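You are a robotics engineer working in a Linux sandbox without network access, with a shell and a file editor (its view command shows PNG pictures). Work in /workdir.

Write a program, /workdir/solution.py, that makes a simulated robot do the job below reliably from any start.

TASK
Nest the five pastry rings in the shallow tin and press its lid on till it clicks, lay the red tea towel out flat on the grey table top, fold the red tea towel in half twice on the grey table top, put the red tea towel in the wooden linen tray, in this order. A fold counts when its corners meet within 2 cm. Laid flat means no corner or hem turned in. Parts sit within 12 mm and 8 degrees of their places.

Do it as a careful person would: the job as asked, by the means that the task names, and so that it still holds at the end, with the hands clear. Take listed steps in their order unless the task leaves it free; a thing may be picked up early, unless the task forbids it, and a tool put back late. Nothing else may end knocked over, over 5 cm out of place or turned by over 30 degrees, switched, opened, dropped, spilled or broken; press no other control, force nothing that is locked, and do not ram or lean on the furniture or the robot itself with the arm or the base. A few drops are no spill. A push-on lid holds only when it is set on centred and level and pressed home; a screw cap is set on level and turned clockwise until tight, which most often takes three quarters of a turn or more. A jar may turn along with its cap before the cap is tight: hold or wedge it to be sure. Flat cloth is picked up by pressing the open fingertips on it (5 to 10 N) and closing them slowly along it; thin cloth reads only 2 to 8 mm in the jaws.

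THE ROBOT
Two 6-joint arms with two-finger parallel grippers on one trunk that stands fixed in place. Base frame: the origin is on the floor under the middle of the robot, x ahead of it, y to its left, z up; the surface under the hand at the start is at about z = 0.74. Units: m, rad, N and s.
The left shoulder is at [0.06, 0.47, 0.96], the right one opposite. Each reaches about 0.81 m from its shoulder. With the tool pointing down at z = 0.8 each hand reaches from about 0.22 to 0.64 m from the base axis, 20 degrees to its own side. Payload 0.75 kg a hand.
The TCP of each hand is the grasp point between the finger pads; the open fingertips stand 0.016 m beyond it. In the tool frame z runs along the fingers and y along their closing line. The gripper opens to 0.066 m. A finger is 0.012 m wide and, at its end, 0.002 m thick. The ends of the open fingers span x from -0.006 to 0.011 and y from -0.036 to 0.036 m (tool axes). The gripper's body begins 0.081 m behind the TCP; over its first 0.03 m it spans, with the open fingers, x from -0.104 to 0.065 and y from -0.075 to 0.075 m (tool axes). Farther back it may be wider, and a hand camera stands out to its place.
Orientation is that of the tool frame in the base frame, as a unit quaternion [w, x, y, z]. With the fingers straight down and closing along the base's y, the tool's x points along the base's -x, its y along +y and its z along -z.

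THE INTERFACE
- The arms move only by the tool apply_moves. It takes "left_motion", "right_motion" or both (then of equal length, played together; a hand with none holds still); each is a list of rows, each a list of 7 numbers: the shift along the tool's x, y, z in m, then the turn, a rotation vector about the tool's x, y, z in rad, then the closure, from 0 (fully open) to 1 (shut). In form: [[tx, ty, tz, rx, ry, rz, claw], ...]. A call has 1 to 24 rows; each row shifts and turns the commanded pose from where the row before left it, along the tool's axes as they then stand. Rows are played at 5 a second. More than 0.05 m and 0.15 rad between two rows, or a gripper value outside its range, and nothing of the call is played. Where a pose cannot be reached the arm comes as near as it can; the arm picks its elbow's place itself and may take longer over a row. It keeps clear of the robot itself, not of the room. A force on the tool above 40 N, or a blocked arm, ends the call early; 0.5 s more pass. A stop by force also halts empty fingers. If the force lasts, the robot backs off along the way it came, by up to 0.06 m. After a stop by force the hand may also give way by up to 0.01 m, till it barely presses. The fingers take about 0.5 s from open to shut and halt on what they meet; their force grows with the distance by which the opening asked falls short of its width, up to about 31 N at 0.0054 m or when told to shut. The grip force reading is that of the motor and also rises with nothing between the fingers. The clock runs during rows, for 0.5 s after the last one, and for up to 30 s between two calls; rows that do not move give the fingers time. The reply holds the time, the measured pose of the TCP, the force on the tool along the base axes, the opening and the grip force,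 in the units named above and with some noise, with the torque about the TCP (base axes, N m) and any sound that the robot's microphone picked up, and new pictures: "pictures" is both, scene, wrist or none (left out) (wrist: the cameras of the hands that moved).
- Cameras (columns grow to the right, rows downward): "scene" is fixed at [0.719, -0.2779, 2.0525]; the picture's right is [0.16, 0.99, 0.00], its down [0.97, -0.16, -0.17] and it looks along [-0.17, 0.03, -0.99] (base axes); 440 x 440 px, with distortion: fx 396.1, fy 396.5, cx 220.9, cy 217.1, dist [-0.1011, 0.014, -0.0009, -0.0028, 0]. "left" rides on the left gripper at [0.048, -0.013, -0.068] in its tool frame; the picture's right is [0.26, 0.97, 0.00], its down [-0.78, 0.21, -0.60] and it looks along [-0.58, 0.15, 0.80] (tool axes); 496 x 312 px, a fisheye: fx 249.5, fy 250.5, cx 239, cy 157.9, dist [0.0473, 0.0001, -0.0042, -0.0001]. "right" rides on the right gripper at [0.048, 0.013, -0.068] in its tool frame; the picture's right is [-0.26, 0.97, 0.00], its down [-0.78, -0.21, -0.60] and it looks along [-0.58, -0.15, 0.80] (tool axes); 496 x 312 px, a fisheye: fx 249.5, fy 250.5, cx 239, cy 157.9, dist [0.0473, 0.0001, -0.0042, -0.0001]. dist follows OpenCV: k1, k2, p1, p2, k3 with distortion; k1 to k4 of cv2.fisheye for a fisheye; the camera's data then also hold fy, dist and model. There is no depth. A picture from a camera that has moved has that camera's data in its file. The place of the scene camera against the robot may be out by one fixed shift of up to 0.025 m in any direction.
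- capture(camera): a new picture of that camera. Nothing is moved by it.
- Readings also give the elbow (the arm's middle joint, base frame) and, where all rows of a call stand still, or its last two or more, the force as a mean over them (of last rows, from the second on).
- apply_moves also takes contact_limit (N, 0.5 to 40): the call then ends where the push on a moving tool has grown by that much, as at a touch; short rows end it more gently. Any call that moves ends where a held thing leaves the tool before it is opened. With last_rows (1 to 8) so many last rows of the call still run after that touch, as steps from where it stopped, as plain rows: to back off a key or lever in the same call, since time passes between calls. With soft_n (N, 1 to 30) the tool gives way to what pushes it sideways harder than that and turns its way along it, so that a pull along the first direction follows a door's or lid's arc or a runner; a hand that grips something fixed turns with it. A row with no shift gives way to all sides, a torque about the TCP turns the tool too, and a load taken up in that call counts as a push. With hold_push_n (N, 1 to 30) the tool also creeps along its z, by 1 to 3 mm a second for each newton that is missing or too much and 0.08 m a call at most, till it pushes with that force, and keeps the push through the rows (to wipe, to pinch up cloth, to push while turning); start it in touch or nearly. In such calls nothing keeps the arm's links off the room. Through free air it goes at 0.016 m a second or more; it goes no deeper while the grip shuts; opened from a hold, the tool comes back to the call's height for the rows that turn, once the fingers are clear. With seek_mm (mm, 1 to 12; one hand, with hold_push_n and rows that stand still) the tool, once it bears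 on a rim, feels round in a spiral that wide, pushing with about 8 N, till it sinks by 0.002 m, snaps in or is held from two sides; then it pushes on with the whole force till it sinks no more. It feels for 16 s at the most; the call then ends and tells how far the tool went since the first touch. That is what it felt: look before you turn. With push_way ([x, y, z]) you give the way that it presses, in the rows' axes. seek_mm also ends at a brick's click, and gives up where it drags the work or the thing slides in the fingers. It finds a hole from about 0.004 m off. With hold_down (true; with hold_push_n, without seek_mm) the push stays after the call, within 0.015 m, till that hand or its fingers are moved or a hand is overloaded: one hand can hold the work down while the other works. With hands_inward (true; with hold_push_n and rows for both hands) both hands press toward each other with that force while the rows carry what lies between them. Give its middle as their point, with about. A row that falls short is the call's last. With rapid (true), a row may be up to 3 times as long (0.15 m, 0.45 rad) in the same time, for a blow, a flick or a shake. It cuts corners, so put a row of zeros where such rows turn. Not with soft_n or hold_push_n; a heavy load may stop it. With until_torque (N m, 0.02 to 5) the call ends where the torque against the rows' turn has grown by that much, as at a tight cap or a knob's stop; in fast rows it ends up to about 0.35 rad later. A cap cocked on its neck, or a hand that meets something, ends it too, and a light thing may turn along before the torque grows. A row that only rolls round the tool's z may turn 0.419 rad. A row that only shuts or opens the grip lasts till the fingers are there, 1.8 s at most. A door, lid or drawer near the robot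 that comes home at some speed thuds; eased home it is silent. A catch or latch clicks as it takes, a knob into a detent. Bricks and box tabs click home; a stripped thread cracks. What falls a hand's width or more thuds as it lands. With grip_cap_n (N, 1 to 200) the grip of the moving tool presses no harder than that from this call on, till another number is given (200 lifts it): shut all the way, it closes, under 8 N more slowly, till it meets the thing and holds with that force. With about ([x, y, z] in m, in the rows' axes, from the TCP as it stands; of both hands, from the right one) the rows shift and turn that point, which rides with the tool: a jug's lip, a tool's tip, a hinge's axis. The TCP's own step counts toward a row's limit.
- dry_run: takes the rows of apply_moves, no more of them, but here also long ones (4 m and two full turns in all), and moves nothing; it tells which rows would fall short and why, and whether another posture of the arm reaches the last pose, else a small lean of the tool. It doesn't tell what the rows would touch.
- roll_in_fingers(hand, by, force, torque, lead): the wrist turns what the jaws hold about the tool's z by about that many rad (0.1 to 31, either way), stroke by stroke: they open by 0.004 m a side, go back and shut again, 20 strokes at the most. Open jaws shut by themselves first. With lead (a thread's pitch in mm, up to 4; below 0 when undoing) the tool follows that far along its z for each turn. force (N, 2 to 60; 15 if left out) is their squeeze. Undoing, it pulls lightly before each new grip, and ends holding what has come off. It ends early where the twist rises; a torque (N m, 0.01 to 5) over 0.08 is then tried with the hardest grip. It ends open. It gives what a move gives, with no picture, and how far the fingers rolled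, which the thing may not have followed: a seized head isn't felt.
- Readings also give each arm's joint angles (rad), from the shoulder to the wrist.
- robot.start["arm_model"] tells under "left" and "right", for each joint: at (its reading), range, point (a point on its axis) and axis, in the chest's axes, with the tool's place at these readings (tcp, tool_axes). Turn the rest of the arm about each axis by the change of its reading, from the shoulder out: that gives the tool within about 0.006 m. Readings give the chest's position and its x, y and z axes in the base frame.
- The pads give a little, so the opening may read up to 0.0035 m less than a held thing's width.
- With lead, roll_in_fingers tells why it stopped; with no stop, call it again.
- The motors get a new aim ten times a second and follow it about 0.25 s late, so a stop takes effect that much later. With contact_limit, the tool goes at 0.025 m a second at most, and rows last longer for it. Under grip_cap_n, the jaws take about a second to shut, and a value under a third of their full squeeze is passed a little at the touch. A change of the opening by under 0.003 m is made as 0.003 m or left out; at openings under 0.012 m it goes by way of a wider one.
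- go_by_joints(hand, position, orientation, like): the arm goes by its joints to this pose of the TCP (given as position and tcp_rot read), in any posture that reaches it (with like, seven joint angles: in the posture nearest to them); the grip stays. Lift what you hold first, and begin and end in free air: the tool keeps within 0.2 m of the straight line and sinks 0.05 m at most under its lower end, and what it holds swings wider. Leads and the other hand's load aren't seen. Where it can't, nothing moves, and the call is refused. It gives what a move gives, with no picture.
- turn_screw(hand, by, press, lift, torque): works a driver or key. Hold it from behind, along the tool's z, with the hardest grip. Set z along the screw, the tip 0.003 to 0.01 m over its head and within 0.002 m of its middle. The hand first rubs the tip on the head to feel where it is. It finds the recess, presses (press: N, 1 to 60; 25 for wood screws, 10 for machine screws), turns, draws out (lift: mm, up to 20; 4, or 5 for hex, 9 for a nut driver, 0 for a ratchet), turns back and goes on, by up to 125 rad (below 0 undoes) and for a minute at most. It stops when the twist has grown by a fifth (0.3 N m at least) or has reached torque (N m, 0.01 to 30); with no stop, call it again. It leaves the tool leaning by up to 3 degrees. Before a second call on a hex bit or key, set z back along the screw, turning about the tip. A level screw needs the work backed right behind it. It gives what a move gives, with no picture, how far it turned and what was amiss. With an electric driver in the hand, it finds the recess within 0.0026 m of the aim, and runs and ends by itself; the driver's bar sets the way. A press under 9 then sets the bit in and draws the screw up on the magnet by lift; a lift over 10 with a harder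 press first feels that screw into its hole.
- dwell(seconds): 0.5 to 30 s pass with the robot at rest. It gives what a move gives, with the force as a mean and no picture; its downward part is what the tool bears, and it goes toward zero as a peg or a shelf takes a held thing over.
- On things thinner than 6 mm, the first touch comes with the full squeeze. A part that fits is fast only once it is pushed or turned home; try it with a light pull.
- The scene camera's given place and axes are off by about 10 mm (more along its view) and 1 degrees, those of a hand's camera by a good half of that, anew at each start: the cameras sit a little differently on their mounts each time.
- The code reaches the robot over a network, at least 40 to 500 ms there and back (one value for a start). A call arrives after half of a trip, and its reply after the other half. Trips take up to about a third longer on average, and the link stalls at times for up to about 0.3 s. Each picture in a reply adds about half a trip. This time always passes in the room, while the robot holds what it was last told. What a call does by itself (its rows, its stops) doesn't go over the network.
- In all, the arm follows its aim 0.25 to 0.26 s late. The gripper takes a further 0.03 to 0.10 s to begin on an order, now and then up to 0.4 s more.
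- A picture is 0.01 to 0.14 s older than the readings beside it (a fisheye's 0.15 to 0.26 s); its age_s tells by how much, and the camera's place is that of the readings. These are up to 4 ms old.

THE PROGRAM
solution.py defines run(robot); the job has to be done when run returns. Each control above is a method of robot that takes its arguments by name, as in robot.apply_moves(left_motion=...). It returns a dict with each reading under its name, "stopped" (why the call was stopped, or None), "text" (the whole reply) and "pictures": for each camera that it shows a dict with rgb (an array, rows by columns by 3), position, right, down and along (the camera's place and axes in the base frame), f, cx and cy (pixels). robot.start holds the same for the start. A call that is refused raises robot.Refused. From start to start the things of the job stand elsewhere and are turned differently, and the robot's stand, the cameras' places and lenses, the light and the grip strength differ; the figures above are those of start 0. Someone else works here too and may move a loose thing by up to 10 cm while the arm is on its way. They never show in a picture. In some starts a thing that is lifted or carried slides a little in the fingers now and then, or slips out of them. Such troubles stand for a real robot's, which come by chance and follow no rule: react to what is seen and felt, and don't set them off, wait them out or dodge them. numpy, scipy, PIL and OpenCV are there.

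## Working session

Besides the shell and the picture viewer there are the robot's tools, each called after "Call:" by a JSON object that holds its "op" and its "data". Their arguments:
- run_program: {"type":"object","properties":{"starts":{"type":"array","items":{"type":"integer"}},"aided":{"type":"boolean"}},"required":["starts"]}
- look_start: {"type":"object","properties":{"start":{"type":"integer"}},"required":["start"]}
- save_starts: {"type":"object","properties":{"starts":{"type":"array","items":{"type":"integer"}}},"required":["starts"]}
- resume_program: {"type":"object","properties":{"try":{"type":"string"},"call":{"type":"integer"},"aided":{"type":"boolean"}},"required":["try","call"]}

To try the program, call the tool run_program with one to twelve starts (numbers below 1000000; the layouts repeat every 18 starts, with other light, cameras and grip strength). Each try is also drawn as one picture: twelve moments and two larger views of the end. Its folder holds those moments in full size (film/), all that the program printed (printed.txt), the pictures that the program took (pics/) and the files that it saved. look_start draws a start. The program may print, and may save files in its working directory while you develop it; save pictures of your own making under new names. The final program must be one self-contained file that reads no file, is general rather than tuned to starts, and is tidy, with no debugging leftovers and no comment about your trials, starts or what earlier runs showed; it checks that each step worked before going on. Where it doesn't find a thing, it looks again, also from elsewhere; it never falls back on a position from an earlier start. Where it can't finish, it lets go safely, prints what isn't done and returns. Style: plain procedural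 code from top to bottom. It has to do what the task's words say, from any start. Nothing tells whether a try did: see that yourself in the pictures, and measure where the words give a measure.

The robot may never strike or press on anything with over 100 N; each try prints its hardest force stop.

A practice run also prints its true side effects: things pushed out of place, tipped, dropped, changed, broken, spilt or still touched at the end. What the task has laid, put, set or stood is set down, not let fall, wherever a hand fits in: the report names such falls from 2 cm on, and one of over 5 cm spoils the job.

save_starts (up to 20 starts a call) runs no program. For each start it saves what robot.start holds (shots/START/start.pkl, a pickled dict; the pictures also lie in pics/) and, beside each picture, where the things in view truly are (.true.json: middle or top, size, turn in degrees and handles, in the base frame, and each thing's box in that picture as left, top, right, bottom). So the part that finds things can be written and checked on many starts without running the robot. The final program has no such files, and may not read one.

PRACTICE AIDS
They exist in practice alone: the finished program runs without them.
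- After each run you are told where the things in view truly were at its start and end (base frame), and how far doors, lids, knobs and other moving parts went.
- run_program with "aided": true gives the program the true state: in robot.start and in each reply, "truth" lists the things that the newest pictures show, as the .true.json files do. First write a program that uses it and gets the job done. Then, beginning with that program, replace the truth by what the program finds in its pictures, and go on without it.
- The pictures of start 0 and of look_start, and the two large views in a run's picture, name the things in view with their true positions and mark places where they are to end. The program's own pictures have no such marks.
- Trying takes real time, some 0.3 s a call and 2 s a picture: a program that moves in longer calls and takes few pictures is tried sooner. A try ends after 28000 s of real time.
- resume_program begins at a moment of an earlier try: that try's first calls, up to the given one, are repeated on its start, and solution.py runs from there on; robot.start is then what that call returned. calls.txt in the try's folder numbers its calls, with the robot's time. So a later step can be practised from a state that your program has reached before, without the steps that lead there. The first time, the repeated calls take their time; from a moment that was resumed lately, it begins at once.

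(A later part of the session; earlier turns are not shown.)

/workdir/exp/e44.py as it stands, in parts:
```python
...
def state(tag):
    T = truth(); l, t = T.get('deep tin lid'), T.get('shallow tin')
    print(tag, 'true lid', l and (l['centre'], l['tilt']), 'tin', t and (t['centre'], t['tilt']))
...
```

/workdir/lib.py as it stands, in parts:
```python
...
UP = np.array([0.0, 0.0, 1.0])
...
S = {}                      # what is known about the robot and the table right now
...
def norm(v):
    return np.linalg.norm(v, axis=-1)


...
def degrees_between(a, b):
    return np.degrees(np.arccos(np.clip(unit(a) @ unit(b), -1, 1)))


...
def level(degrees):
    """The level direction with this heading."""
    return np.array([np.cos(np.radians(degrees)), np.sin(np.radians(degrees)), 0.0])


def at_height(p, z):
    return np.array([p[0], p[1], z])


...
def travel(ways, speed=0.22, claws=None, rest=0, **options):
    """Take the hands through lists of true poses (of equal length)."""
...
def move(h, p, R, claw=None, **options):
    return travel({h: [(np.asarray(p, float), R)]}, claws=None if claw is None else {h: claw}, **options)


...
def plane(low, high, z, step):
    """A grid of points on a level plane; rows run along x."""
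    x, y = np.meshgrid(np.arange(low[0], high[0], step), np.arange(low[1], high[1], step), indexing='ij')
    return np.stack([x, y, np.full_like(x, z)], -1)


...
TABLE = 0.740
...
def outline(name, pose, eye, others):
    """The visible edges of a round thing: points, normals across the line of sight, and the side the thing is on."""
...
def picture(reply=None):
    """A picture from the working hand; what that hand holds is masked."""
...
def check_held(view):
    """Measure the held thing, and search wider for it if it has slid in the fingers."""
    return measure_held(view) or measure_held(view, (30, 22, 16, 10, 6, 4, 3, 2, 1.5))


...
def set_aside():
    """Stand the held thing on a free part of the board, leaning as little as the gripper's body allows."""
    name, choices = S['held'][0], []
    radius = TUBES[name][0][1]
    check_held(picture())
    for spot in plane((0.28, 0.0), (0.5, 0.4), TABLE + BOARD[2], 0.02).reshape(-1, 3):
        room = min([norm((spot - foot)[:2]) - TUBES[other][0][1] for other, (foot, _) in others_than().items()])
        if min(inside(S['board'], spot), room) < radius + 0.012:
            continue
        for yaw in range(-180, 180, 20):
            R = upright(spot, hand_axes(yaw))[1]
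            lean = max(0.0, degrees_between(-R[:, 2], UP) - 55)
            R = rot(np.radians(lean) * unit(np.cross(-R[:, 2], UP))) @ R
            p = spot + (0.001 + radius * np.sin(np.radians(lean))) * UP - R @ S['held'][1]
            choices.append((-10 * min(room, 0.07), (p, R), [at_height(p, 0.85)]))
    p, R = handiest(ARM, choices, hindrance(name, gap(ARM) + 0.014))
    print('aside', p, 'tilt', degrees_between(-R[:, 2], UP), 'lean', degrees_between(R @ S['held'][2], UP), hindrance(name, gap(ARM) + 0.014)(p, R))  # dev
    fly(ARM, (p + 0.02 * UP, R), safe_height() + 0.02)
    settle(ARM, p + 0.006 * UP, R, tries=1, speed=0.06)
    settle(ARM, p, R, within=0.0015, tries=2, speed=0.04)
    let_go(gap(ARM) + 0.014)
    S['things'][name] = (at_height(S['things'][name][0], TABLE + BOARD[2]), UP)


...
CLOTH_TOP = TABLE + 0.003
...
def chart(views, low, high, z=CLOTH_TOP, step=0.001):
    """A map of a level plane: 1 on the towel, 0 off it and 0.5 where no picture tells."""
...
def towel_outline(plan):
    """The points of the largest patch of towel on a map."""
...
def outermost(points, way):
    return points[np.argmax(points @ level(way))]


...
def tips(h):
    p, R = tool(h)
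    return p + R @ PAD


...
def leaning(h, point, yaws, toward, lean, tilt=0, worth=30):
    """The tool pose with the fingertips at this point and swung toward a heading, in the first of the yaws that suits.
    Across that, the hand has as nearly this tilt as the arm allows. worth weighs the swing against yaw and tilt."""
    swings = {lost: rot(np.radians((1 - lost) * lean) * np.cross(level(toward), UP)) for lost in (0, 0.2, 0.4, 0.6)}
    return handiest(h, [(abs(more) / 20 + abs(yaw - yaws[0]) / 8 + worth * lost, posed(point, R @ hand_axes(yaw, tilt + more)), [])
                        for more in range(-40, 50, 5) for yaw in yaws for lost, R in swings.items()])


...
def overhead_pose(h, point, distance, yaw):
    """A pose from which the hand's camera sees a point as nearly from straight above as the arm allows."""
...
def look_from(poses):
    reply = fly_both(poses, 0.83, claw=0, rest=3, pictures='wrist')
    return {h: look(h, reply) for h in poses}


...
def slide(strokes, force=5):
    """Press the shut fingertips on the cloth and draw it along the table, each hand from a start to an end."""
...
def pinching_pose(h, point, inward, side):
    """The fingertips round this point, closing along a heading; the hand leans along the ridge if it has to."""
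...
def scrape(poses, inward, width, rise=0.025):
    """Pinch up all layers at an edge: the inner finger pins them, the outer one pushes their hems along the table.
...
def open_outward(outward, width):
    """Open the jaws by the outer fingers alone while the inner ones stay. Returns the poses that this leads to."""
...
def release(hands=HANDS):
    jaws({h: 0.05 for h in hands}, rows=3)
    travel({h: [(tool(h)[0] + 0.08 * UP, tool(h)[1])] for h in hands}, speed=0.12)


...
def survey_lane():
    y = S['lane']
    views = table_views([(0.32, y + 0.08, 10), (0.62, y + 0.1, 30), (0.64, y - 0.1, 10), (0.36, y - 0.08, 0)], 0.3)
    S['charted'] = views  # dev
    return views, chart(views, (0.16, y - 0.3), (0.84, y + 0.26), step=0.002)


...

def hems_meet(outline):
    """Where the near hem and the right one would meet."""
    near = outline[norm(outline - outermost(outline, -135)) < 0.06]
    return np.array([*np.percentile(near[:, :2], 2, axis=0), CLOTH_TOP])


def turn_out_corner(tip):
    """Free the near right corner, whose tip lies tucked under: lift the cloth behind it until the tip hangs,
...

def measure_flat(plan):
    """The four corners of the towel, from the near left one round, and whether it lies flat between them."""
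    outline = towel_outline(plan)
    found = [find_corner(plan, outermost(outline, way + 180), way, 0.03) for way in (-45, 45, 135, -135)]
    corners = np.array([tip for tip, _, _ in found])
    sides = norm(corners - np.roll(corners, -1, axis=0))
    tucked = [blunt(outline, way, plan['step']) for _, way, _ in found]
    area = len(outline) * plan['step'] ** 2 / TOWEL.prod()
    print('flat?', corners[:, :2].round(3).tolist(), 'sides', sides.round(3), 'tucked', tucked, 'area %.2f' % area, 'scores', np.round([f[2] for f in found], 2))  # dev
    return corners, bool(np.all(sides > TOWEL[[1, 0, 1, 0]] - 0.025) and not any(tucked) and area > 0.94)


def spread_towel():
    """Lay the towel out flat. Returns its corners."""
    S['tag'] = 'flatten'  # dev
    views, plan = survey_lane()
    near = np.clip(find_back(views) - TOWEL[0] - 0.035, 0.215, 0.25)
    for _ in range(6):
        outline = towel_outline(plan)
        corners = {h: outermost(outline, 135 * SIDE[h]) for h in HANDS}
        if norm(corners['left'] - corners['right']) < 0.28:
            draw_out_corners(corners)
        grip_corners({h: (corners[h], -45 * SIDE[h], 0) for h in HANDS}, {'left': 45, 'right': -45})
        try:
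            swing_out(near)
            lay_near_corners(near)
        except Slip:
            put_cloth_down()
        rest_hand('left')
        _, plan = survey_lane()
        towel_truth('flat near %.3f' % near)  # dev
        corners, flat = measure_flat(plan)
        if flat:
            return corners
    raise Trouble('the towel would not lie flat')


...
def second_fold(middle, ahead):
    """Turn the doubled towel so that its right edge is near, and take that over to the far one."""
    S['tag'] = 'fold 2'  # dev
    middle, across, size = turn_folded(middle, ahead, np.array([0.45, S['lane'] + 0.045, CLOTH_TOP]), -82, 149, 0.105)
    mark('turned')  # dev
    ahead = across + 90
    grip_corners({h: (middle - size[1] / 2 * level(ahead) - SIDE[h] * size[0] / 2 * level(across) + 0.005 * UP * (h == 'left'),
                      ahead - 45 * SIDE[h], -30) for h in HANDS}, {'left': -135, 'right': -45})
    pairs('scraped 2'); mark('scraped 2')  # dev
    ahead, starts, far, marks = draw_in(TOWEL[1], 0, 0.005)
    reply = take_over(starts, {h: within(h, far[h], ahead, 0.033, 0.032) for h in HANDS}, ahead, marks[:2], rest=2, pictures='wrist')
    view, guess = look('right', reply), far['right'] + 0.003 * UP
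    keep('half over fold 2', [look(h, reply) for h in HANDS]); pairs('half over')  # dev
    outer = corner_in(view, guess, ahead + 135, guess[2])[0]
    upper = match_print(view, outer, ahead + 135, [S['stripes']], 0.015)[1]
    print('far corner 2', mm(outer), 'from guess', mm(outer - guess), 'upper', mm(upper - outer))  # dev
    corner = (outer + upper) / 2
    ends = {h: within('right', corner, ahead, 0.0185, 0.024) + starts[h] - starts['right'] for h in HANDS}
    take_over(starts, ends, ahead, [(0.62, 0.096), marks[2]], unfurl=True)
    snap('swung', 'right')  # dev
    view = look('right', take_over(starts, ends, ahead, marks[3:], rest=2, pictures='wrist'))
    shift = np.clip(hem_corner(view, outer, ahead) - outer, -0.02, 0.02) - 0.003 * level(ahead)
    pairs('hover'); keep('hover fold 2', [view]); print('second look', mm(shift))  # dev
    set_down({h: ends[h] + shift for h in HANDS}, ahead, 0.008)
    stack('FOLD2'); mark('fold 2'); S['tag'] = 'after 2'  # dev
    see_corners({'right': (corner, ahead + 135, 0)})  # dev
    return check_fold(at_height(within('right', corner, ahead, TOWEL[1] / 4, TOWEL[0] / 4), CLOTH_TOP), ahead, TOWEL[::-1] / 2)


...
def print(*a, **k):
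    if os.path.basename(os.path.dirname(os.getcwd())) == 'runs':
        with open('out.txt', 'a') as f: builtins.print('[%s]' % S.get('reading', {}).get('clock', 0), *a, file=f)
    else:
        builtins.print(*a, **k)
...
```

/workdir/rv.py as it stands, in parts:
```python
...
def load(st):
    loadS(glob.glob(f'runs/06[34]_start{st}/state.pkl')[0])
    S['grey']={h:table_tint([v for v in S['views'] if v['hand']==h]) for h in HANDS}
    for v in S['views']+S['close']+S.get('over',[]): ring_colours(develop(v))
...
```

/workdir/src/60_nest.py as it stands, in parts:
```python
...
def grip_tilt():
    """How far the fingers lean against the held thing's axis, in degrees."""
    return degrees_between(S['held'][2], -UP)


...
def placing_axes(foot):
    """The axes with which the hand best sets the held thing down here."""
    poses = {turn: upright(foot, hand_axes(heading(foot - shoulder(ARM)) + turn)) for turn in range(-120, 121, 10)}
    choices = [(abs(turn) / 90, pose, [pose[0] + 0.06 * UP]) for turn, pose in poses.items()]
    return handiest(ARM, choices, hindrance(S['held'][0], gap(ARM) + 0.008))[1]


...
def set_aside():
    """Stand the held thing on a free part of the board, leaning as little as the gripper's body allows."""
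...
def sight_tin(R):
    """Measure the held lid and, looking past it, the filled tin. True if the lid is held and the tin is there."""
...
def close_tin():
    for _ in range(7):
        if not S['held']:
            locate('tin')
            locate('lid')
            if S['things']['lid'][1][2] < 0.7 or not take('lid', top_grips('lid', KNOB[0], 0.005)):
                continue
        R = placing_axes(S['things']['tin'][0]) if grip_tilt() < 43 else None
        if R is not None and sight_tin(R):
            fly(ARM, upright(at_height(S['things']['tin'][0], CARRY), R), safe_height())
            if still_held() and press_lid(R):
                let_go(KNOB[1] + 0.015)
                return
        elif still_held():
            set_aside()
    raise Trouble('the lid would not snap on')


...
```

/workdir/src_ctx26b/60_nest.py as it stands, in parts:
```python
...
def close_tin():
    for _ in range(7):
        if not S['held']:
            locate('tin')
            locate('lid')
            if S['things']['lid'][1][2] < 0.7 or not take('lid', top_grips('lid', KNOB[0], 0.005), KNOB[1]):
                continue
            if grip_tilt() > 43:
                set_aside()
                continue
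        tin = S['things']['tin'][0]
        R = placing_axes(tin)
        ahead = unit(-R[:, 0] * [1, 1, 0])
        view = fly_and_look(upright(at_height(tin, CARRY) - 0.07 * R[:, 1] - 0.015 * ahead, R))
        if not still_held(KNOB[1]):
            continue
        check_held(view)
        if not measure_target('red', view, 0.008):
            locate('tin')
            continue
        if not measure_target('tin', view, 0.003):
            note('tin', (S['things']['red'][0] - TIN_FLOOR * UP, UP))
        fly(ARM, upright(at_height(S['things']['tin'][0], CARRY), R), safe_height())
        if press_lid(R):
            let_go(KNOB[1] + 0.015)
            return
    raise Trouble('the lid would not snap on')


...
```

View /workdir/v/a.png

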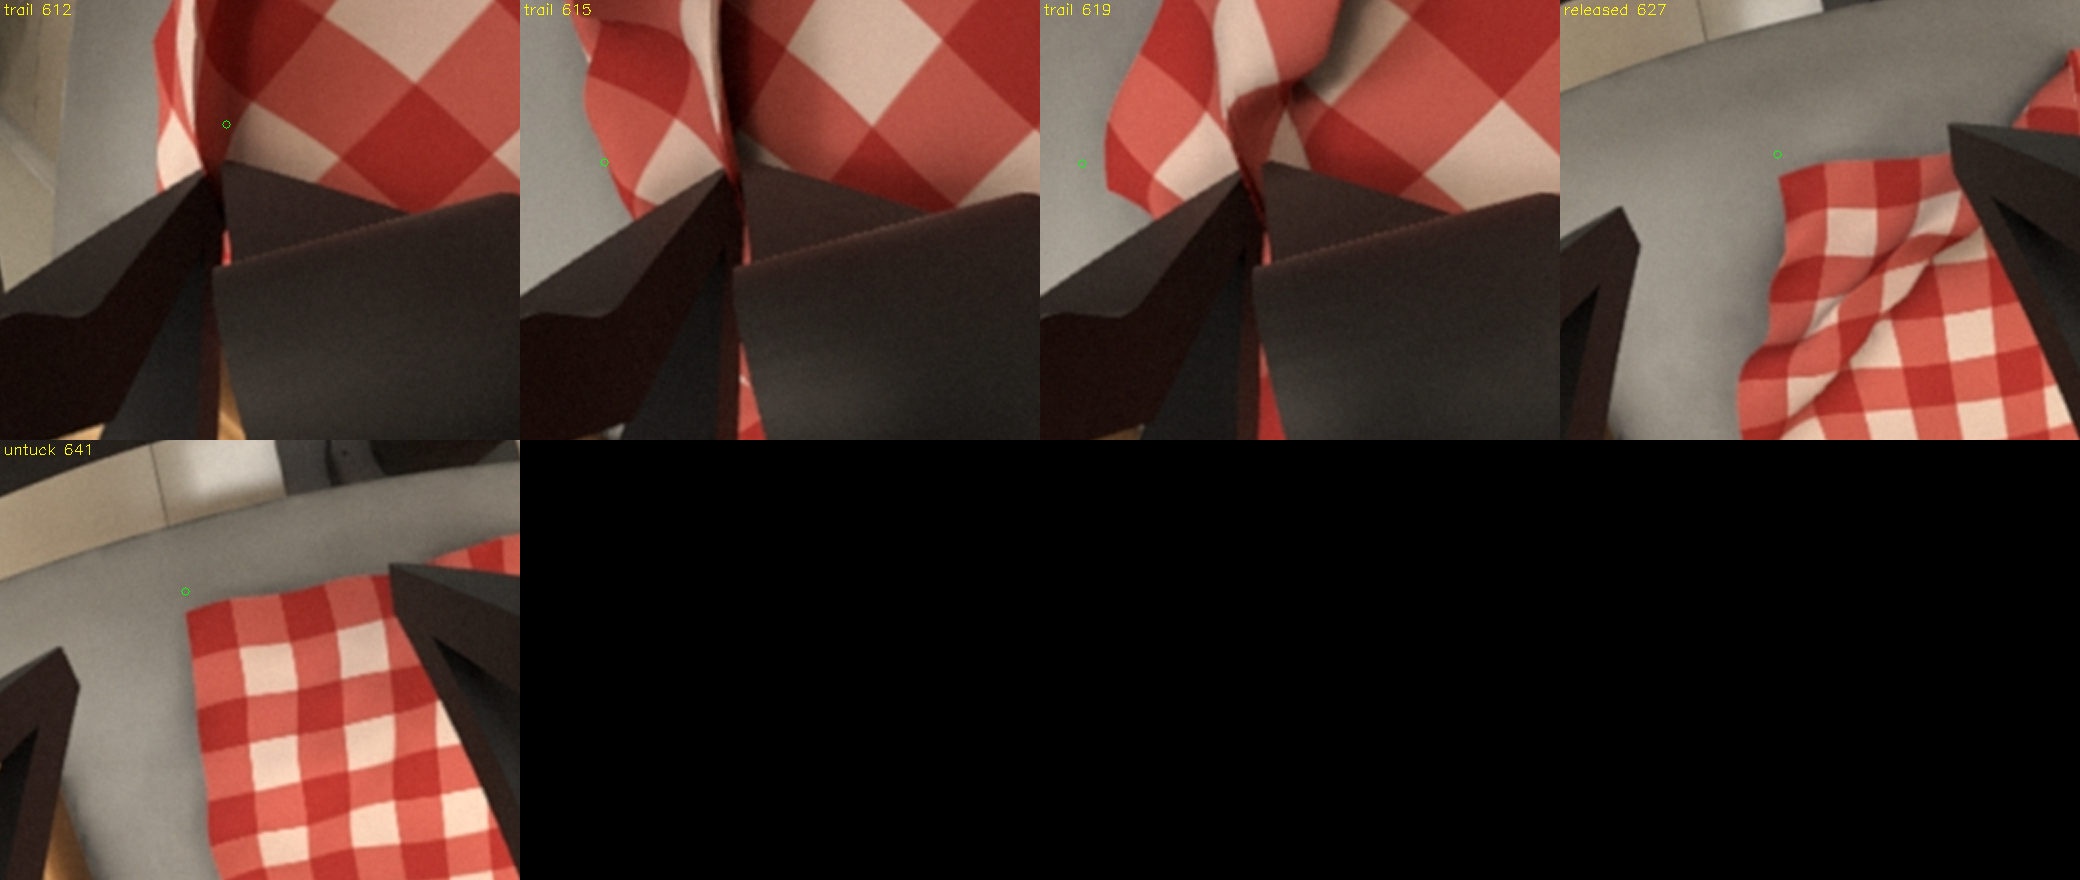

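```bash
cd /workdir; python3 - <<'E'
p='src/80_towel.py'; s=open(p).read()
old=s[s.index("def hems_meet"):s.index("def measure_flat")]
new='''def turn_out_corner(outline):
    """Free the near right corner, whose tip lies tucked under: lift the cloth behind it until the tip hangs,
    trail the tip along the table as it comes down, and then draw it back to where its hems would meet."""
    h, inward, width = 'right', level(45), 0.06
    tip = at_height(np.percentile(outline[norm(outline - outermost(outline, -135)) < 0.06], 2, axis=0), CLOTH_TOP)
    if not scrape({h: pinching_pose(h, tip + 0.063 * inward, 45, -90)}, {h: inward}, width, 0):
        release([h])
        return
    start = at_height(tips(h), TABLE)
    for marks in ([(0, 0.03, 15), (0, 0.05, 40)], [(0.01, 0.036, 40), (0.028, 0.025, 40), (0.046, 0.014, 35), (0.058, 0.006, 25)],
                  [(0.03, 0.005, 20), (0.005, 0.005, 20)]):
        travel({h: [leaning(h, start + along * inward + z * UP, [-45], -135, lean, worth=3) for along, z, lean in marks]}, speed=0.06)
    p, R = open_outward({h: -inward}, 0.036)[h]
    move(h, p + 0.06 * UP, R, speed=0.08)
    view = look_from({h: overhead_pose(h, tip + 0.05 * inward, 0.19, 0)})[h]
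    found = outermost(towel_outline(chart([view], tip - 0.06, tip + 0.2)), -135)
    slide({h: (found + 0.012 * inward, tip + [0.009, 0.003, 0])})


'''
s=s.replace(old,new)
s=s.replace('''    """The four corners of the towel, from the near left one round, and whether it lies flat between them."""''','''    """The towel's four corners, from the near left one round, whether each is tucked under, and whether it lies flat."""''')
s=s.replace("    return corners, bool(np.all(sides","    return corners, tucked, bool(np.all(sides")
s=s.replace("""        corners, flat = measure_flat(plan)
""","""        corners, tucked, flat = measure_flat(plan)
        if tucked[1] and sum(tucked) == 1:
            turn_out_corner(towel_outline(plan))
            _, plan = survey_lane()
            corners, _, flat = measure_flat(plan)
""")
open(p,'w').write(s)
p='src/85_fold.py'; s=open(p).read()
s=s.replace("ahead, 0.0185, 0.024)","ahead, 0.017, 0.024)")
open(p,'w').write(s)
p='src/60_nest.py'; s=open(p).read()
s=s.replace("""    check_held(picture())
    for spot in plane""","""    check_held(picture())
    for spot in plane""")
open(p,'w').write(s)
E
./build.sh; python3 lint.py; grep -n "def at_height" -A3 src/10_base.py; sed -n '/^def insert/,/^def press_lid/p' src/60_nest.py | grep -v '# dev$'; grep -n "still_held(\|holding(\|take(\|line_up(\|measure_flat(" solution.py; python3 - <<'E'
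import pickle, numpy as np
from lib import *
st=pickle.load(open('/workdir/runs/141_start101/state.pkl','rb')); S.update(st)
out=plane((0.24,-0.31),(0.75,0.04),CLOTH_TOP,0.002).reshape(-1,3); out=out[(out[:,0]-0.24)+(out[:,1]+0.31)>0.032]
print(at_height(np.percentile(out[norm(out - outermost(out, -135)) < 0.06], 2, axis=0), CLOTH_TOP))
for tip in ([0.215,-0.39],[0.25,-0.26],[0.215,-0.26],[0.25,-0.39]):
    tip=np.array([*tip,CLOTH_TOP]); pinching_pose('right', tip + 0.063 * level(45), 45, -90)
    print(tip,[round(degrees_between(leaning('right', at_height(tip+(0.09+a)*level(45),TABLE+z), [-45], -135, l, worth=3)[1][:,2],-UP)) for a,z,l in [(0,0.05,40),(0.028,0.025,40),(0.058,0.006,25),(0.005,0.005,20)]])
E
```

```text
unused settle_both {'R'}
unused bear_down {'R'}
unused scrape {'p'}
unused top set()
long []
86:def at_height(p, z):
87-    return np.array([p[0], p[1], z])
88-
89-
def insert(name, target):
    """Lower the held ring into the tin or the next larger ring, and let it go."""
    size = grip_size(name)
    for _ in range(5):
        rim = S['things'][target][0] + TUBES[target][-1][3] * UP
        R = placing_axes(rim)
        view = fly_and_look(upright(rim + 0.025 * UP + 0.02 * unit(-R[:, 0] * [1, 1, 0]), R))
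        if not still_held():
            return
        if not check_held(view) or degrees_between(R @ S['held'][2], UP) > 40:
            break
        if not measure_target(target, view, 0.01):
            locate('tin')
            if not still_held():
                return
            continue
        rim = S['things'][target][0] + TUBES[target][-1][3] * UP
        view = line_up(rim + 0.005 * UP, R)
        if not still_held():
            return
        if norm((held_pose()[0] - rim)[:2]) > 0.003:
            continue
        floor = S['things']['tin'][0][2] + TIN_FLOOR
        p, R = upright(at_height(rim, floor + 0.001), R)
        below = -np.min((np.r_[finger_points(size, 1), finger_points(size, -1)] @ R.T)[:, 2])
        p[2] = max(p[2], rim[2] + below + 0.004)
        settle(ARM, *upright(rim - 0.002 * UP, R), tries=1, speed=0.03)
        move(ARM, p, R, speed=0.04)
        if tool(ARM)[0][2] < rim[2] + below + 0.002:
            settle(ARM, p, R, within=0.002, tries=2, speed=0.04)
        if tool(ARM)[0][2] < p[2] + 0.004:
            view = let_go(size + 0.008)
            S['things'][name] = (at_height(rim, floor), UP)
            if not measure_target(name, view, 0.005):
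                locate('tin' if name != 'red' else name)
            return
    set_aside()


def nest_rings():
    order = ['tin', *RINGS]
    locate('tin')
    seat_tin()
    for _ in range(14):
        name = next((ring for ring in RINGS if not nested(ring)), None)
        if name is None:
            return
        locate(name)
        depth = 0.0065 if name == 'red' else 0.0045
        if S['things'][name][1][2] < 0.7:
            stand_up(name)
        elif not nested(name) and take(name, top_grips(name, RING_HEIGHT - depth, depth)):
            if grip_tilt() > 32:
                set_aside()
            else:
                insert(name, order[order.index(name) - 1])
    raise Trouble('the rings would not nest')


def press_lid(R):
948:    return picture(None if S['held'] and not still_held() else reply)
1061:def holding():
1065:def take(name, grips):
1078:    return still_held()
1081:def still_held():
1083:    if S['held'] and not holding():
1184:    if take(name, side_grips(name)):
1231:def line_up(goal, R):
1235:        if not holding() or not measure_held(view, (6, 4, 3, 2, 1.5)) or norm((held_pose()[0] - goal)[:2]) < 0.0012:
1247:        if not still_held():
1253:            if not still_held():
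1257:        view = line_up(rim + 0.005 * UP, R)
1258:        if not still_held():
1291:        elif not nested(name) and take(name, top_grips(name, RING_HEIGHT - depth, depth)):
1302:    line_up(at_height((tin + ring) / 2, ring[2] + RING_HEIGHT + 0.005), R)
1303:    if not still_held():
1323:        if not still_held():
1338:            if S['things']['lid'][1][2] < 0.7 or not take('lid', top_grips('lid', KNOB[0], 0.005)):
1343:            if still_held() and press_lid(R):
1346:        elif still_held():
1893:def measure_flat(plan):
1921:        corners, tucked, flat = measure_flat(plan)
1925:            corners, _, flat = measure_flat(plan)
[ 0.242 -0.31   0.743]
[ 0.215 -0.39   0.743] [40, 40, 25, 20]
[ 0.25  -0.26   0.743] [40, 40, 25, 20]
[ 0.215 -0.26   0.743] [40, 40, 25, 20]
[ 0.25  -0.39   0.743] [40, 40, 25, 20]
```

```bash
cd /workdir; python3 - <<'E'
p='src/60_nest.py'; s=open(p).read()
s=s.replace("""        R = placing_axes(S['things']['tin'][0]) if grip_tilt() < 43 else None
        if R is not None and sight_tin(R):
""","""            if grip_tilt() > 43:
                set_aside()
                continue
        R = placing_axes(S['things']['tin'][0])
        if sight_tin(R):
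""")
open(p,'w').write(s)
E
./build.sh; python3 lint.py; sed -n '/^def close_tin/,/^def level_frame/p' solution.py; grep -n "dev" solution.py; cp solution.py final_v4.py; rm -rf src_ctx26c; cp -r src src_ctx26c
```

```text
unused settle_both {'R'}
unused bear_down {'R'}
unused scrape {'p'}
unused top set()
long []
def close_tin():
    for _ in range(7):
        if not S['held']:
            locate('tin')
            locate('lid')
            if S['things']['lid'][1][2] < 0.7 or not take('lid', top_grips('lid', KNOB[0], 0.005)):
                continue
            if grip_tilt() > 43:
                set_aside()
                continue
        R = placing_axes(S['things']['tin'][0])
        if sight_tin(R):
            fly(ARM, upright(at_height(S['things']['tin'][0], CARRY), R), safe_height())
            if still_held() and press_lid(R):
                let_go(KNOB[1] + 0.015)
                return
        elif still_held():
            set_aside()
    raise Trouble('the lid would not snap on')


def level_frame(views):
445:def develop(view):
459:    return develop(place_view(raw_view(h, reply or {})))
2140:    take_stock([develop(view) for view in views])
```

Call:
{"op": "run_program", "data": {"starts": [109,110,111,112,113,114,115,116,117,118,119,120], "aided": false}}

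```text
start 109: the program ran to its end; ended at 829 s after 374 calls; force stops 0; side effects: none; picture: runs/142_start109/film.png
truly, at the start (base frame, m): shallow tin middle [0.378, 0.142, 0.759], turned -90.0 degrees; purple pastry ring middle [0.481, 0.174, 0.767], turned -34.0 degrees; blue pastry ring middle [0.491, 0.275, 0.767], turned 20.0 degrees; green pastry ring middle [0.259, 0.188, 0.767], turned 95.0 degrees; yellow pastry ring middle [0.355, 0.245, 0.767], turned -156.0 degrees; red pastry ring middle [0.512, 0.09, 0.762], turned 91.0 degrees; deep tin lid middle [0.641, 0.168, 0.773], turned 68.0 degrees; red tea towel middle [0.437, -0.121, 0.757], its own corners [[0.315, -0.047, 0.77], [0.35, -0.241, 0.741], [0.578, -0.209, 0.755], [0.561, -0.054, 0.741]], 25% lying open; grey table top top [0.598, -0.123, 0.74], turned -90.0 degrees; linen tray top [0.438, -0.451, 0.746], turned -74.0 degrees; pastry board middle [0.378, 0.187, 0.746], turned -90.0 degrees; wooden linen tray middle [0.438, -0.451, 0.757], turned -74.0 degrees; wooden coaster middle [0.585, 0.177, 0.744], turned -87.0 degrees
truly, at the end (base frame, m): shallow tin middle [0.38, 0.141, 0.759], turned -90.0 degrees; deep tin lid middle [0.38, 0.141, 0.784], turned 79.0 degrees; red tea towel middle [0.439, -0.448, 0.75], its own corners [[0.541, -0.35, 0.749], [0.541, -0.346, 0.756], [0.556, -0.359, 0.748], [0.551, -0.346, 0.747]], 27% lying open; grey table top top [0.598, -0.123, 0.74], turned -90.0 degrees; linen tray top [0.441, -0.448, 0.746], turned -81.0 degrees; pastry board middle [0.378, 0.187, 0.746], turned -90.0 degrees; wooden linen tray middle [0.441, -0.448, 0.757], turned -81.0 degrees; wooden coaster middle [0.584, 0.176, 0.744],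 turned -88.0 degrees; blue washing tub middle [0.618, 0.392, 0.772], turned -90.0 degrees

start 110: the program ran to its end; ended at 580 s after 232 calls; force stops 0; side effects: none; picture: runs/142_start110/film.png
truly, at the start (base frame, m): shallow tin middle [0.259, 0.143, 0.759], turned 101.0 degrees; purple pastry ring middle [0.431, 0.161, 0.767], turned -24.0 degrees; blue pastry ring middle [0.413, 0.212, 0.767], turned 146.0 degrees; green pastry ring middle [0.266, 0.226, 0.767], turned 68.0 degrees; yellow pastry ring middle [0.345, 0.186, 0.767], turned -91.0 degrees; red pastry ring middle [0.366, 0.052, 0.767], turned 147.0 degrees; deep tin lid middle [0.546, 0.066, 0.773], turned -76.0 degrees; red tea towel middle [0.387, -0.171, 0.757], its own corners [[0.265, -0.097, 0.77], [0.3, -0.291, 0.741], [0.528, -0.259, 0.755], [0.511, -0.104, 0.741]], 25% lying open; grey table top top [0.548, -0.173, 0.74], turned -90.0 degrees; linen tray top [0.385, -0.451, 0.746], turned -92.0 degrees; pastry board middle [0.339, 0.131, 0.746], turned -91.0 degrees; wooden coaster middle [0.554, 0.122, 0.744], turned -100.0 degrees; wooden linen tray middle [0.385, -0.451, 0.757], turned -92.0 degrees; blue washing tub middle [0.568, 0.342, 0.772], turned -90.0 degrees
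truly, at the end (base frame, m): shallow tin middle [0.259, 0.143, 0.759], turned 101.0 degrees; purple pastry ring middle [0.259, 0.148, 0.771], turned -42.0 degrees; blue pastry ring middle [0.258, 0.149, 0.771], turned 125.0 degrees; green pastry ring middle [0.26, 0.147, 0.771], turned 60.0 degrees; yellow pastry ring middle [0.259, 0.147, 0.771], turned -119.0 degrees; red pastry ring middle [0.259, 0.145, 0.771], turned 135.0 degrees; deep tin lid middle [0.515, -0.091, 0.767], turned 86.0 degrees; red tea towel middle [0.388, -0.174, 0.757], its own corners [[0.265, -0.097, 0.77], [0.3, -0.291, 0.741], [0.527, -0.267, 0.756], [0.52, -0.111, 0.741]], 26% lying open; grey table top top [0.548, -0.173, 0.74], turned -90.0 degrees; linen tray top [0.385, -0.451, 0.746], turned -92.0 degrees; wooden linen tray middle [0.385, -0.451, 0.757], turned -92.0 degrees; pastry board middle [0.339, 0.131, 0.746], turned -91.0 degrees; blue washing tub middle [0.568, 0.342, 0.772], turned -90.0 degrees; wooden coaster middle [0.554, 0.123, 0.744], turned -100.0 degrees
Stopped because the lid part was not found. Not done: press the lid on, lay the towel flat, fold it twice, put it in the tray.

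start 111: the program ran to its end; ended at 911 s after 393 calls; force stops 0; side effects: none; picture: runs/142_start111/film.png
truly, at the start (base frame, m): shallow tin middle [0.328, 0.092, 0.759], turned -90.0 degrees; purple pastry ring middle [0.382, 0.162, 0.767], turned -27.0 degrees; blue pastry ring middle [0.212, 0.119, 0.767], turned -48.0 degrees; green pastry ring middle [0.258, 0.227, 0.767], turned -80.0 degrees; yellow pastry ring middle [0.219, 0.047, 0.767], turned -6.0 degrees; red pastry ring middle [0.341, 0.226, 0.767], turned 83.0 degrees; deep tin lid middle [0.55, 0.166, 0.773], turned -95.0 degrees; red tea towel middle [0.387, -0.171, 0.757], its own corners [[0.265, -0.097, 0.77], [0.3, -0.291, 0.741], [0.526, -0.248, 0.761], [0.511, -0.104, 0.741]], 24% lying open; grey table top top [0.548, -0.173, 0.74], turned -90.0 degrees; linen tray top [0.4, -0.418, 0.746], turned -78.0 degrees; pastry board middle [0.328, 0.137, 0.746], turned -90.0 degrees; wooden linen tray middle [0.4, -0.418, 0.757], turned -78.0 degrees; wooden coaster middle [0.588, 0.133, 0.744], turned -73.0 degrees; blue washing tub middle [0.568, 0.342, 0.772], turned -90.0 degrees
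truly, at the end (base frame, m): shallow tin middle [0.331, 0.088, 0.759], turned -91.0 degrees; deep tin lid middle [0.331, 0.088, 0.784], turned -117.0 degrees; red tea towel middle [0.41, -0.427, 0.752], its own corners [[0.528, -0.362, 0.749], [0.528, -0.333, 0.751], [0.528, -0.337, 0.752], [0.535, -0.354, 0.747]], 26% lying open; grey table top top [0.548, -0.173, 0.74], turned -90.0 degrees; linen tray top [0.409, -0.418, 0.746], turned -88.0 degrees; wooden linen tray middle [0.409, -0.418, 0.757], turned -88.0 degrees; pastry board middle [0.329, 0.135, 0.746], turned -90.0 degrees; blue washing tub middle [0.568, 0.342, 0.772], turned -90.0 degrees; wooden coaster middle [0.588, 0.133, 0.744], turned -72.0 degrees

start 112: the program ran to its end; ended at 843 s after 371 calls; force stops 0; side effects: none; picture: runs/142_start112/film.png
truly, at the start (base frame, m): shallow tin middle [0.366, 0.131, 0.759], turned -87.0 degrees; purple pastry ring middle [0.309, 0.199, 0.767], turned -61.0 degrees; blue pastry ring middle [0.534, 0.192, 0.756], turned -86.0 degrees; green pastry ring middle [0.241, 0.251, 0.767], turned 44.0 degrees; yellow pastry ring middle [0.401, 0.253, 0.767], turned -49.0 degrees; red pastry ring middle [0.449, 0.093, 0.767], turned -174.0 degrees; deep tin lid middle [0.62, 0.172, 0.775], turned 9.0 degrees; red tea towel middle [0.437, -0.121, 0.757], its own corners [[0.315, -0.047, 0.77], [0.35, -0.241, 0.741], [0.578, -0.209, 0.755], [0.561, -0.054, 0.741]], 25% lying open; grey table top top [0.598, -0.123, 0.74], turned -90.0 degrees; linen tray top [0.462, -0.46, 0.746], turned -82.0 degrees; pastry board middle [0.364, 0.176, 0.746], turned -87.0 degrees
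truly, at the end (base frame, m): shallow tin middle [0.368, 0.129, 0.759], turned -87.0 degrees; deep tin lid middle [0.368, 0.129, 0.784], turned -10.0 degrees; red tea towel middle [0.466, -0.449, 0.751], its own corners [[0.582, -0.357, 0.756], [0.574, -0.353, 0.763], [0.568, -0.366, 0.76], [0.579, -0.357, 0.747]], 26% lying open; grey table top top [0.598, -0.123, 0.74], turned -90.0 degrees; linen tray top [0.466, -0.455, 0.746], turned -87.0 degrees; pastry board middle [0.364, 0.176, 0.746], turned -87.0 degrees; wooden linen tray middle [0.466, -0.455, 0.757], turned -87.0 degrees; wooden coaster middle [0.613, 0.157, 0.744], turned -58.0 degrees; blue washing tub middle [0.644, 0.381, 0.772], turned -88.0 degrees

start 113: the program ran to its end; ended at 1400 s after 690 calls; force stops 0; side effects: none; picture: runs/142_start113/film.png
truly, at the start (base frame, m): shallow tin middle [0.338, 0.166, 0.759], turned -108.0 degrees; purple pastry ring middle [0.456, 0.371, 0.752], turned 179.0 degrees; blue pastry ring middle [0.243, 0.141, 0.761], turned 46.0 degrees; green pastry ring middle [0.257, 0.271, 0.767], turned -37.0 degrees; yellow pastry ring middle [0.371, 0.332, 0.767], turned -79.0 degrees; red pastry ring middle [0.486, 0.227, 0.767], turned -75.0 degrees; deep tin lid middle [0.625, 0.229, 0.771], turned 159.0 degrees; red tea towel middle [0.437, -0.071, 0.757], its own corners [[0.315, 0.003, 0.77], [0.35, -0.191, 0.741], [0.578, -0.159, 0.755], [0.561, -0.004, 0.741]], 25% lying open; grey table top top [0.598, -0.073, 0.74], turned -90.0 degrees; linen tray top [0.438, -0.357, 0.746], turned -74.0 degrees; pastry board middle [0.376, 0.244, 0.746], turned -92.0 degrees; wooden coaster middle [0.585, 0.176, 0.744], turned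 -92.0 degrees; wooden linen tray middle [0.438, -0.357, 0.757], turned -74.0 degrees
truly, at the end (base frame, m): shallow tin middle [0.338, 0.167, 0.759], turned -109.0 degrees; deep tin lid middle [0.338, 0.167, 0.784], turned 136.0 degrees; red tea towel middle [0.455, -0.361, 0.751], its own corners [[0.558, -0.26, 0.748], [0.57, -0.26, 0.749], [0.562, -0.27, 0.764], [0.535, -0.26, 0.747]], 27% lying open; grey table top top [0.598, -0.073, 0.74], turned -90.0 degrees; linen tray top [0.453, -0.358, 0.746], turned -85.0 degrees; pastry board middle [0.376, 0.244, 0.746], turned -92.0 degrees; wooden linen tray middle [0.453, -0.358, 0.757], turned -85.0 degrees; wooden coaster middle [0.584, 0.176, 0.744], turned -92.0 degrees; blue washing tub middle [0.622, 0.442, 0.772], turned -90.0 degrees

start 114: the program ran to its end; ended at 841 s after 384 calls; force stops 0; side effects: none; picture: runs/142_start114/film.png
truly, at the start (base frame, m): shallow tin middle [0.354, 0.111, 0.759], turned -103.0 degrees; purple pastry ring middle [0.514, 0.174, 0.752], turned -89.0 degrees; blue pastry ring middle [0.43, 0.274, 0.767], turned -86.0 degrees; green pastry ring middle [0.248, 0.197, 0.767], turned 59.0 degrees; yellow pastry ring middle [0.365, 0.294, 0.762], turned -95.0 degrees; red pastry ring middle [0.472, 0.095, 0.767], turned -122.0 degrees; deep tin lid middle [0.616, 0.169, 0.775], turned 26.0 degrees; red tea towel middle [0.437, -0.121, 0.757], its own corners [[0.315, -0.047, 0.77], [0.35, -0.241, 0.741], [0.578, -0.209, 0.755], [0.561, -0.054, 0.741]], 25% lying open; grey table top top [0.598, -0.123, 0.74], turned -90.0 degrees; linen tray top [0.451, -0.472, 0.746], turned -106.0 degrees; pastry board middle [0.361,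 0.183, 0.746], turned -88.0 degrees; wooden linen tray middle [0.451, -0.472, 0.757], turned -106.0 degrees; wooden coaster middle [0.593, 0.146, 0.744], turned -71.0 degrees
truly, at the end (base frame, m): shallow tin middle [0.354, 0.108, 0.759], turned -104.0 degrees; deep tin lid middle [0.354, 0.108, 0.784], turned 3.0 degrees; red tea towel middle [0.442, -0.496, 0.754], its own corners [[0.576, -0.451, 0.749], [0.583, -0.453, 0.755], [0.582, -0.449, 0.756], [0.573, -0.451, 0.747]], 24% lying open; grey table top top [0.598, -0.123, 0.74], turned -90.0 degrees; linen tray top [0.454, -0.472, 0.746], turned -99.0 degrees; pastry board middle [0.36, 0.183, 0.746], turned -88.0 degrees; wooden linen tray middle [0.454, -0.472, 0.757], turned -99.0 degrees; wooden coaster middle [0.593, 0.147, 0.744], turned -71.0 degrees; blue washing tub middle [0.618, 0.392, 0.772], turned -90.0 degrees

start 115: the program ran to its end; ended at 840 s after 356 calls; force stops 0; side effects: none; picture: runs/142_start115/film.png
truly, at the start (base frame, m): shallow tin middle [0.401, 0.094, 0.759], turned -3.0 degrees; purple pastry ring middle [0.465, 0.269, 0.767], turned 14.0 degrees; blue pastry ring middle [0.29, 0.167, 0.767], turned -96.0 degrees; green pastry ring middle [0.25, 0.262, 0.767], turned -18.0 degrees; yellow pastry ring middle [0.323, 0.269, 0.767], turned -130.0 degrees; red pastry ring middle [0.487, 0.156, 0.767], turned 73.0 degrees; deep tin lid middle [0.595, 0.188, 0.775], turned 37.0 degrees; red tea towel middle [0.437, -0.121, 0.757], its own corners [[0.315, -0.047, 0.77], [0.35, -0.241, 0.741], [0.578, -0.209, 0.755], [0.561, -0.054, 0.741]], 25% lying open; grey table top top [0.598, -0.123, 0.74], turned -90.0 degrees; linen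 tray top [0.423, -0.475, 0.746], turned -81.0 degrees; pastry board middle [0.378, 0.187, 0.746], turned -90.0 degrees; wooden linen tray middle [0.423, -0.475, 0.757], turned -81.0 degrees; wooden coaster middle [0.614, 0.172, 0.744], turned -68.0 degrees
truly, at the end (base frame, m): shallow tin middle [0.405, 0.107, 0.759], turned 0.0 degrees; deep tin lid middle [0.405, 0.107, 0.784], turned 17.0 degrees; red tea towel middle [0.42, -0.486, 0.751], its own corners [[0.534, -0.401, 0.749], [0.526, -0.39, 0.757], [0.535, -0.401, 0.753], [0.541, -0.397, 0.747]], 26% lying open; grey table top top [0.598, -0.123, 0.74], turned -90.0 degrees; linen tray top [0.425, -0.47, 0.746], turned -85.0 degrees; pastry board middle [0.378, 0.187, 0.746], turned -90.0 degrees; wooden linen tray middle [0.425, -0.47, 0.757], turned -85.0 degrees; wooden coaster middle [0.614, 0.172, 0.744], turned -67.0 degrees; blue washing tub middle [0.632, 0.391, 0.772], turned -90.0 degrees

start 116: the program ran to its end; ended at 821 s after 345 calls; force stops 0; side effects: none; picture: runs/142_start116/film.png
truly, at the start (base frame, m): shallow tin middle [0.366, 0.179, 0.759], turned -88.0 degrees; purple pastry ring middle [0.493, 0.307, 0.767], turned 92.0 degrees; blue pastry ring middle [0.278, 0.152, 0.767], turned 23.0 degrees; green pastry ring middle [0.437, 0.336, 0.762], turned 56.0 degrees; yellow pastry ring middle [0.27, 0.272, 0.767], turned -86.0 degrees; red pastry ring middle [0.499, 0.171, 0.767], turned -44.0 degrees; deep tin lid middle [0.632, 0.175, 0.773], turned -2.0 degrees; red tea towel middle [0.437, -0.071, 0.757], its own corners [[0.315, 0.003, 0.77], [0.35, -0.191, 0.741], [0.578, -0.159, 0.755], [0.561, -0.004, 0.741]], 25% lying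 open; grey table top top [0.598, -0.073, 0.74], turned -90.0 degrees; linen tray top [0.421, -0.427, 0.746], turned -108.0 degrees; pastry board middle [0.364, 0.224, 0.746], turned -88.0 degrees; wooden coaster middle [0.572, 0.179, 0.744], turned -100.0 degrees; wooden linen tray middle [0.421, -0.427, 0.757], turned -108.0 degrees
truly, at the end (base frame, m): shallow tin middle [0.37, 0.176, 0.759], turned -88.0 degrees; deep tin lid middle [0.37, 0.176, 0.784], turned 13.0 degrees; red tea towel middle [0.418, -0.437, 0.753], its own corners [[0.537, -0.356, 0.748], [0.544, -0.354, 0.75], [0.542, -0.375, 0.753], [0.538, -0.367, 0.747]], 25% lying open; grey table top top [0.598, -0.073, 0.74], turned -90.0 degrees; linen tray top [0.423, -0.423, 0.746], turned -100.0 degrees; pastry board middle [0.364, 0.223, 0.746], turned -88.0 degrees; wooden linen tray middle [0.423, -0.423, 0.757], turned -100.0 degrees; wooden coaster middle [0.572, 0.178, 0.744], turned -100.0 degrees

start 117: the program ran to its end; ended at 843 s after 346 calls; force stops 0; side effects: none; picture: runs/142_start117/film.png
truly, at the start (base frame, m): shallow tin middle [0.371, 0.085, 0.757], turned -116.0 degrees; purple pastry ring middle [0.408, 0.191, 0.767], turned 13.0 degrees; blue pastry ring middle [0.28, 0.094, 0.767], turned -166.0 degrees; green pastry ring middle [0.308, 0.259, 0.767], turned -14.0 degrees; yellow pastry ring middle [0.332, 0.179, 0.767], turned -163.0 degrees; red pastry ring middle [0.502, 0.132, 0.767], turned 20.0 degrees; deep tin lid middle [0.632, 0.151, 0.772], turned -173.0 degrees; red tea towel middle [0.437, -0.121, 0.757], its own corners [[0.315, -0.047, 0.77], [0.35, -0.241, 0.741], [0.578, -0.209, 0.755], [0.561,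 -0.054, 0.741]], 25% lying open; grey table top top [0.598, -0.123, 0.74], turned -90.0 degrees; linen tray top [0.411, -0.522, 0.746], turned -81.0 degrees; pastry board middle [0.378, 0.187, 0.746], turned -90.0 degrees; wooden coaster middle [0.62, 0.2, 0.744], turned -119.0 degrees; wooden linen tray middle [0.411, -0.522, 0.757], turned -81.0 degrees; blue washing tub middle [0.586, 0.382, 0.772], turned -91.0 degrees
truly, at the end (base frame, m): shallow tin middle [0.372, 0.105, 0.759], turned -114.0 degrees; deep tin lid middle [0.372, 0.105, 0.784], turned 138.0 degrees; red tea towel middle [0.416, -0.508, 0.752], its own corners [[0.533, -0.413, 0.755], [0.521, -0.411, 0.751], [0.528, -0.43, 0.757], [0.525, -0.416, 0.747]], 26% lying open; grey table top top [0.598, -0.123, 0.74], turned -90.0 degrees; linen tray top [0.411, -0.522, 0.746], turned -81.0 degrees; pastry board middle [0.378, 0.187, 0.746], turned -90.0 degrees; wooden linen tray middle [0.411, -0.522, 0.757], turned -81.0 degrees; blue washing tub middle [0.586, 0.382, 0.772], turned -91.0 degrees; wooden coaster middle [0.62, 0.2, 0.744], turned -119.0 degrees

start 118: the program ran to its end; ended at 847 s after 372 calls; force stops 0; side effects: none; picture: runs/142_start118/film.png
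truly, at the start (base frame, m): shallow tin middle [0.297, 0.083, 0.757], turned -64.0 degrees; purple pastry ring middle [0.306, 0.219, 0.767], turned -155.0 degrees; blue pastry ring middle [0.301, 0.169, 0.767], turned -133.0 degrees; green pastry ring middle [0.28, 0.278, 0.767], turned -109.0 degrees; yellow pastry ring middle [0.389, 0.269, 0.767], turned 113.0 degrees; red pastry ring middle [0.476, 0.136, 0.767], turned -91.0 degrees; deep tin lid middle [0.636, 0.14, 0.773], turned -176.0 degrees; red tea towel middle [0.437, -0.121, 0.757], its own corners [[0.315, -0.047, 0.77], [0.35, -0.24, 0.741], [0.578, -0.209, 0.755], [0.561, -0.054, 0.741]], 25% lying open; grey table top top [0.598, -0.123, 0.74], turned -90.0 degrees; linen tray top [0.455, -0.428, 0.746], turned -114.0 degrees; pastry board middle [0.382, 0.183, 0.746], turned -91.0 degrees; wooden linen tray middle [0.455, -0.428, 0.757], turned -114.0 degrees; wooden coaster middle [0.61, 0.194, 0.744], turned -71.0 degrees
truly, at the end (base frame, m): shallow tin middle [0.278, 0.115, 0.759], turned -66.0 degrees; deep tin lid middle [0.278, 0.115, 0.784], turned 127.0 degrees; red tea towel middle [0.443, -0.456, 0.752], its own corners [[0.583, -0.418, 0.749], [0.586, -0.415, 0.753], [0.586, -0.416, 0.755], [0.576, -0.419, 0.747]], 25% lying open; grey table top top [0.598, -0.123, 0.74], turned -90.0 degrees; linen tray top [0.455, -0.429, 0.746], turned -101.0 degrees; pastry board middle [0.382, 0.184, 0.746], turned -91.0 degrees; wooden linen tray middle [0.455, -0.429, 0.757], turned -101.0 degrees; wooden coaster middle [0.609, 0.195, 0.744], turned -70.0 degrees; blue washing tub middle [0.645, 0.383, 0.772], turned -92.0 degrees

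start 119: the program ran to its end; ended at 817 s after 370 calls; force stops 0; side effects: none; picture: runs/142_start119/film.png
truly, at the start (base frame, m): shallow tin middle [0.332, 0.1, 0.759], turned 13.0 degrees; purple pastry ring middle [0.261, 0.174, 0.767], turned -63.0 degrees; blue pastry ring middle [0.249, 0.092, 0.767], turned -169.0 degrees; green pastry ring middle [0.375, 0.183, 0.767], turned -49.0 degrees; yellow pastry ring middle [0.377, 0.275, 0.762], turned -71.0 degrees; red pastry ring middle [0.484, 0.217, 0.767], turned 163.0 degrees; deep tin lid middle [0.629, 0.218, 0.771], turned -122.0 degrees; red tea towel middle [0.437, -0.121, 0.757], its own corners [[0.315, -0.047, 0.77], [0.35, -0.241, 0.741], [0.578, -0.209, 0.755], [0.561, -0.054, 0.741]], 25% lying open; grey table top top [0.598, -0.123, 0.74], turned -90.0 degrees; linen tray top [0.441, -0.479, 0.746], turned -88.0 degrees; pastry board middle [0.363, 0.165, 0.746], turned -92.0 degrees
truly, at the end (base frame, m): shallow tin middle [0.334, 0.095, 0.759], turned 13.0 degrees; deep tin lid middle [0.334, 0.095, 0.784], turned -152.0 degrees; red tea towel middle [0.442, -0.473, 0.751], its own corners [[0.553, -0.385, 0.751], [0.557, -0.384, 0.752], [0.552, -0.393, 0.76], [0.563, -0.383, 0.747]], 25% lying open; grey table top top [0.598, -0.123, 0.74], turned -90.0 degrees; linen tray top [0.444, -0.476, 0.746], turned -90.0 degrees; pastry board middle [0.363, 0.165, 0.746], turned -92.0 degrees; wooden linen tray middle [0.444, -0.476, 0.757], turned -90.0 degrees; wooden coaster middle [0.583, 0.167, 0.744], turned -92.0 degrees; blue washing tub middle [0.651, 0.38, 0.772], turned -91.0 degrees

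start 120: the program ran to its end; ended at 885 s after 402 calls; force stops 0; side effects: none; picture: runs/142_start120/film.png
truly, at the start (base frame, m): shallow tin middle [0.381, 0.109, 0.759], turned 143.0 degrees; purple pastry ring middle [0.295, 0.259, 0.767], turned -95.0 degrees; blue pastry ring middle [0.294, 0.105, 0.767], turned 61.0 degrees; green pastry ring middle [0.239, 0.279, 0.763], turned -2.0 degrees; yellow pastry ring middle [0.378, 0.242, 0.767], turned 103.0 degrees; red pastry ring middle [0.262, 0.198, 0.767], turned 162.0 degrees; deep tin lid middle [0.567, 0.167, 0.775], turned -17.0 degrees; red tea towel middle [0.437, -0.121, 0.757], its own corners [[0.315, -0.047, 0.77], [0.35, -0.241, 0.741], [0.578, -0.209, 0.755], [0.561, -0.054, 0.741]], 25% lying open; grey table top top [0.598, -0.123, 0.74], turned -90.0 degrees; linen tray top [0.424, -0.471, 0.746], turned -84.0 degrees; pastry board middle [0.357, 0.174, 0.746], turned -94.0 degrees; wooden coaster middle [0.59, 0.167, 0.744], turned -114.0 degrees; wooden linen tray middle [0.424, -0.471, 0.757], turned -84.0 degrees
truly, at the end (base frame, m): shallow tin middle [0.381, 0.108, 0.759], turned 143.0 degrees; deep tin lid middle [0.381, 0.108, 0.784], turned -37.0 degrees; red tea towel middle [0.428, -0.481, 0.753], its own corners [[0.548, -0.417, 0.749], [0.552, -0.391, 0.749], [0.551, -0.396, 0.75], [0.55, -0.414, 0.747]], 26% lying open; grey table top top [0.598, -0.123, 0.74], turned -90.0 degrees; linen tray top [0.426, -0.465, 0.746], turned -86.0 degrees; pastry board middle [0.357, 0.174, 0.746], turned -94.0 degrees; wooden linen tray middle [0.426, -0.465, 0.757], turned -86.0 degrees; wooden coaster middle [0.59, 0.167, 0.744], turned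 -114.0 degrees; blue washing tub middle [0.605, 0.388, 0.772], turned -92.0 degrees
```

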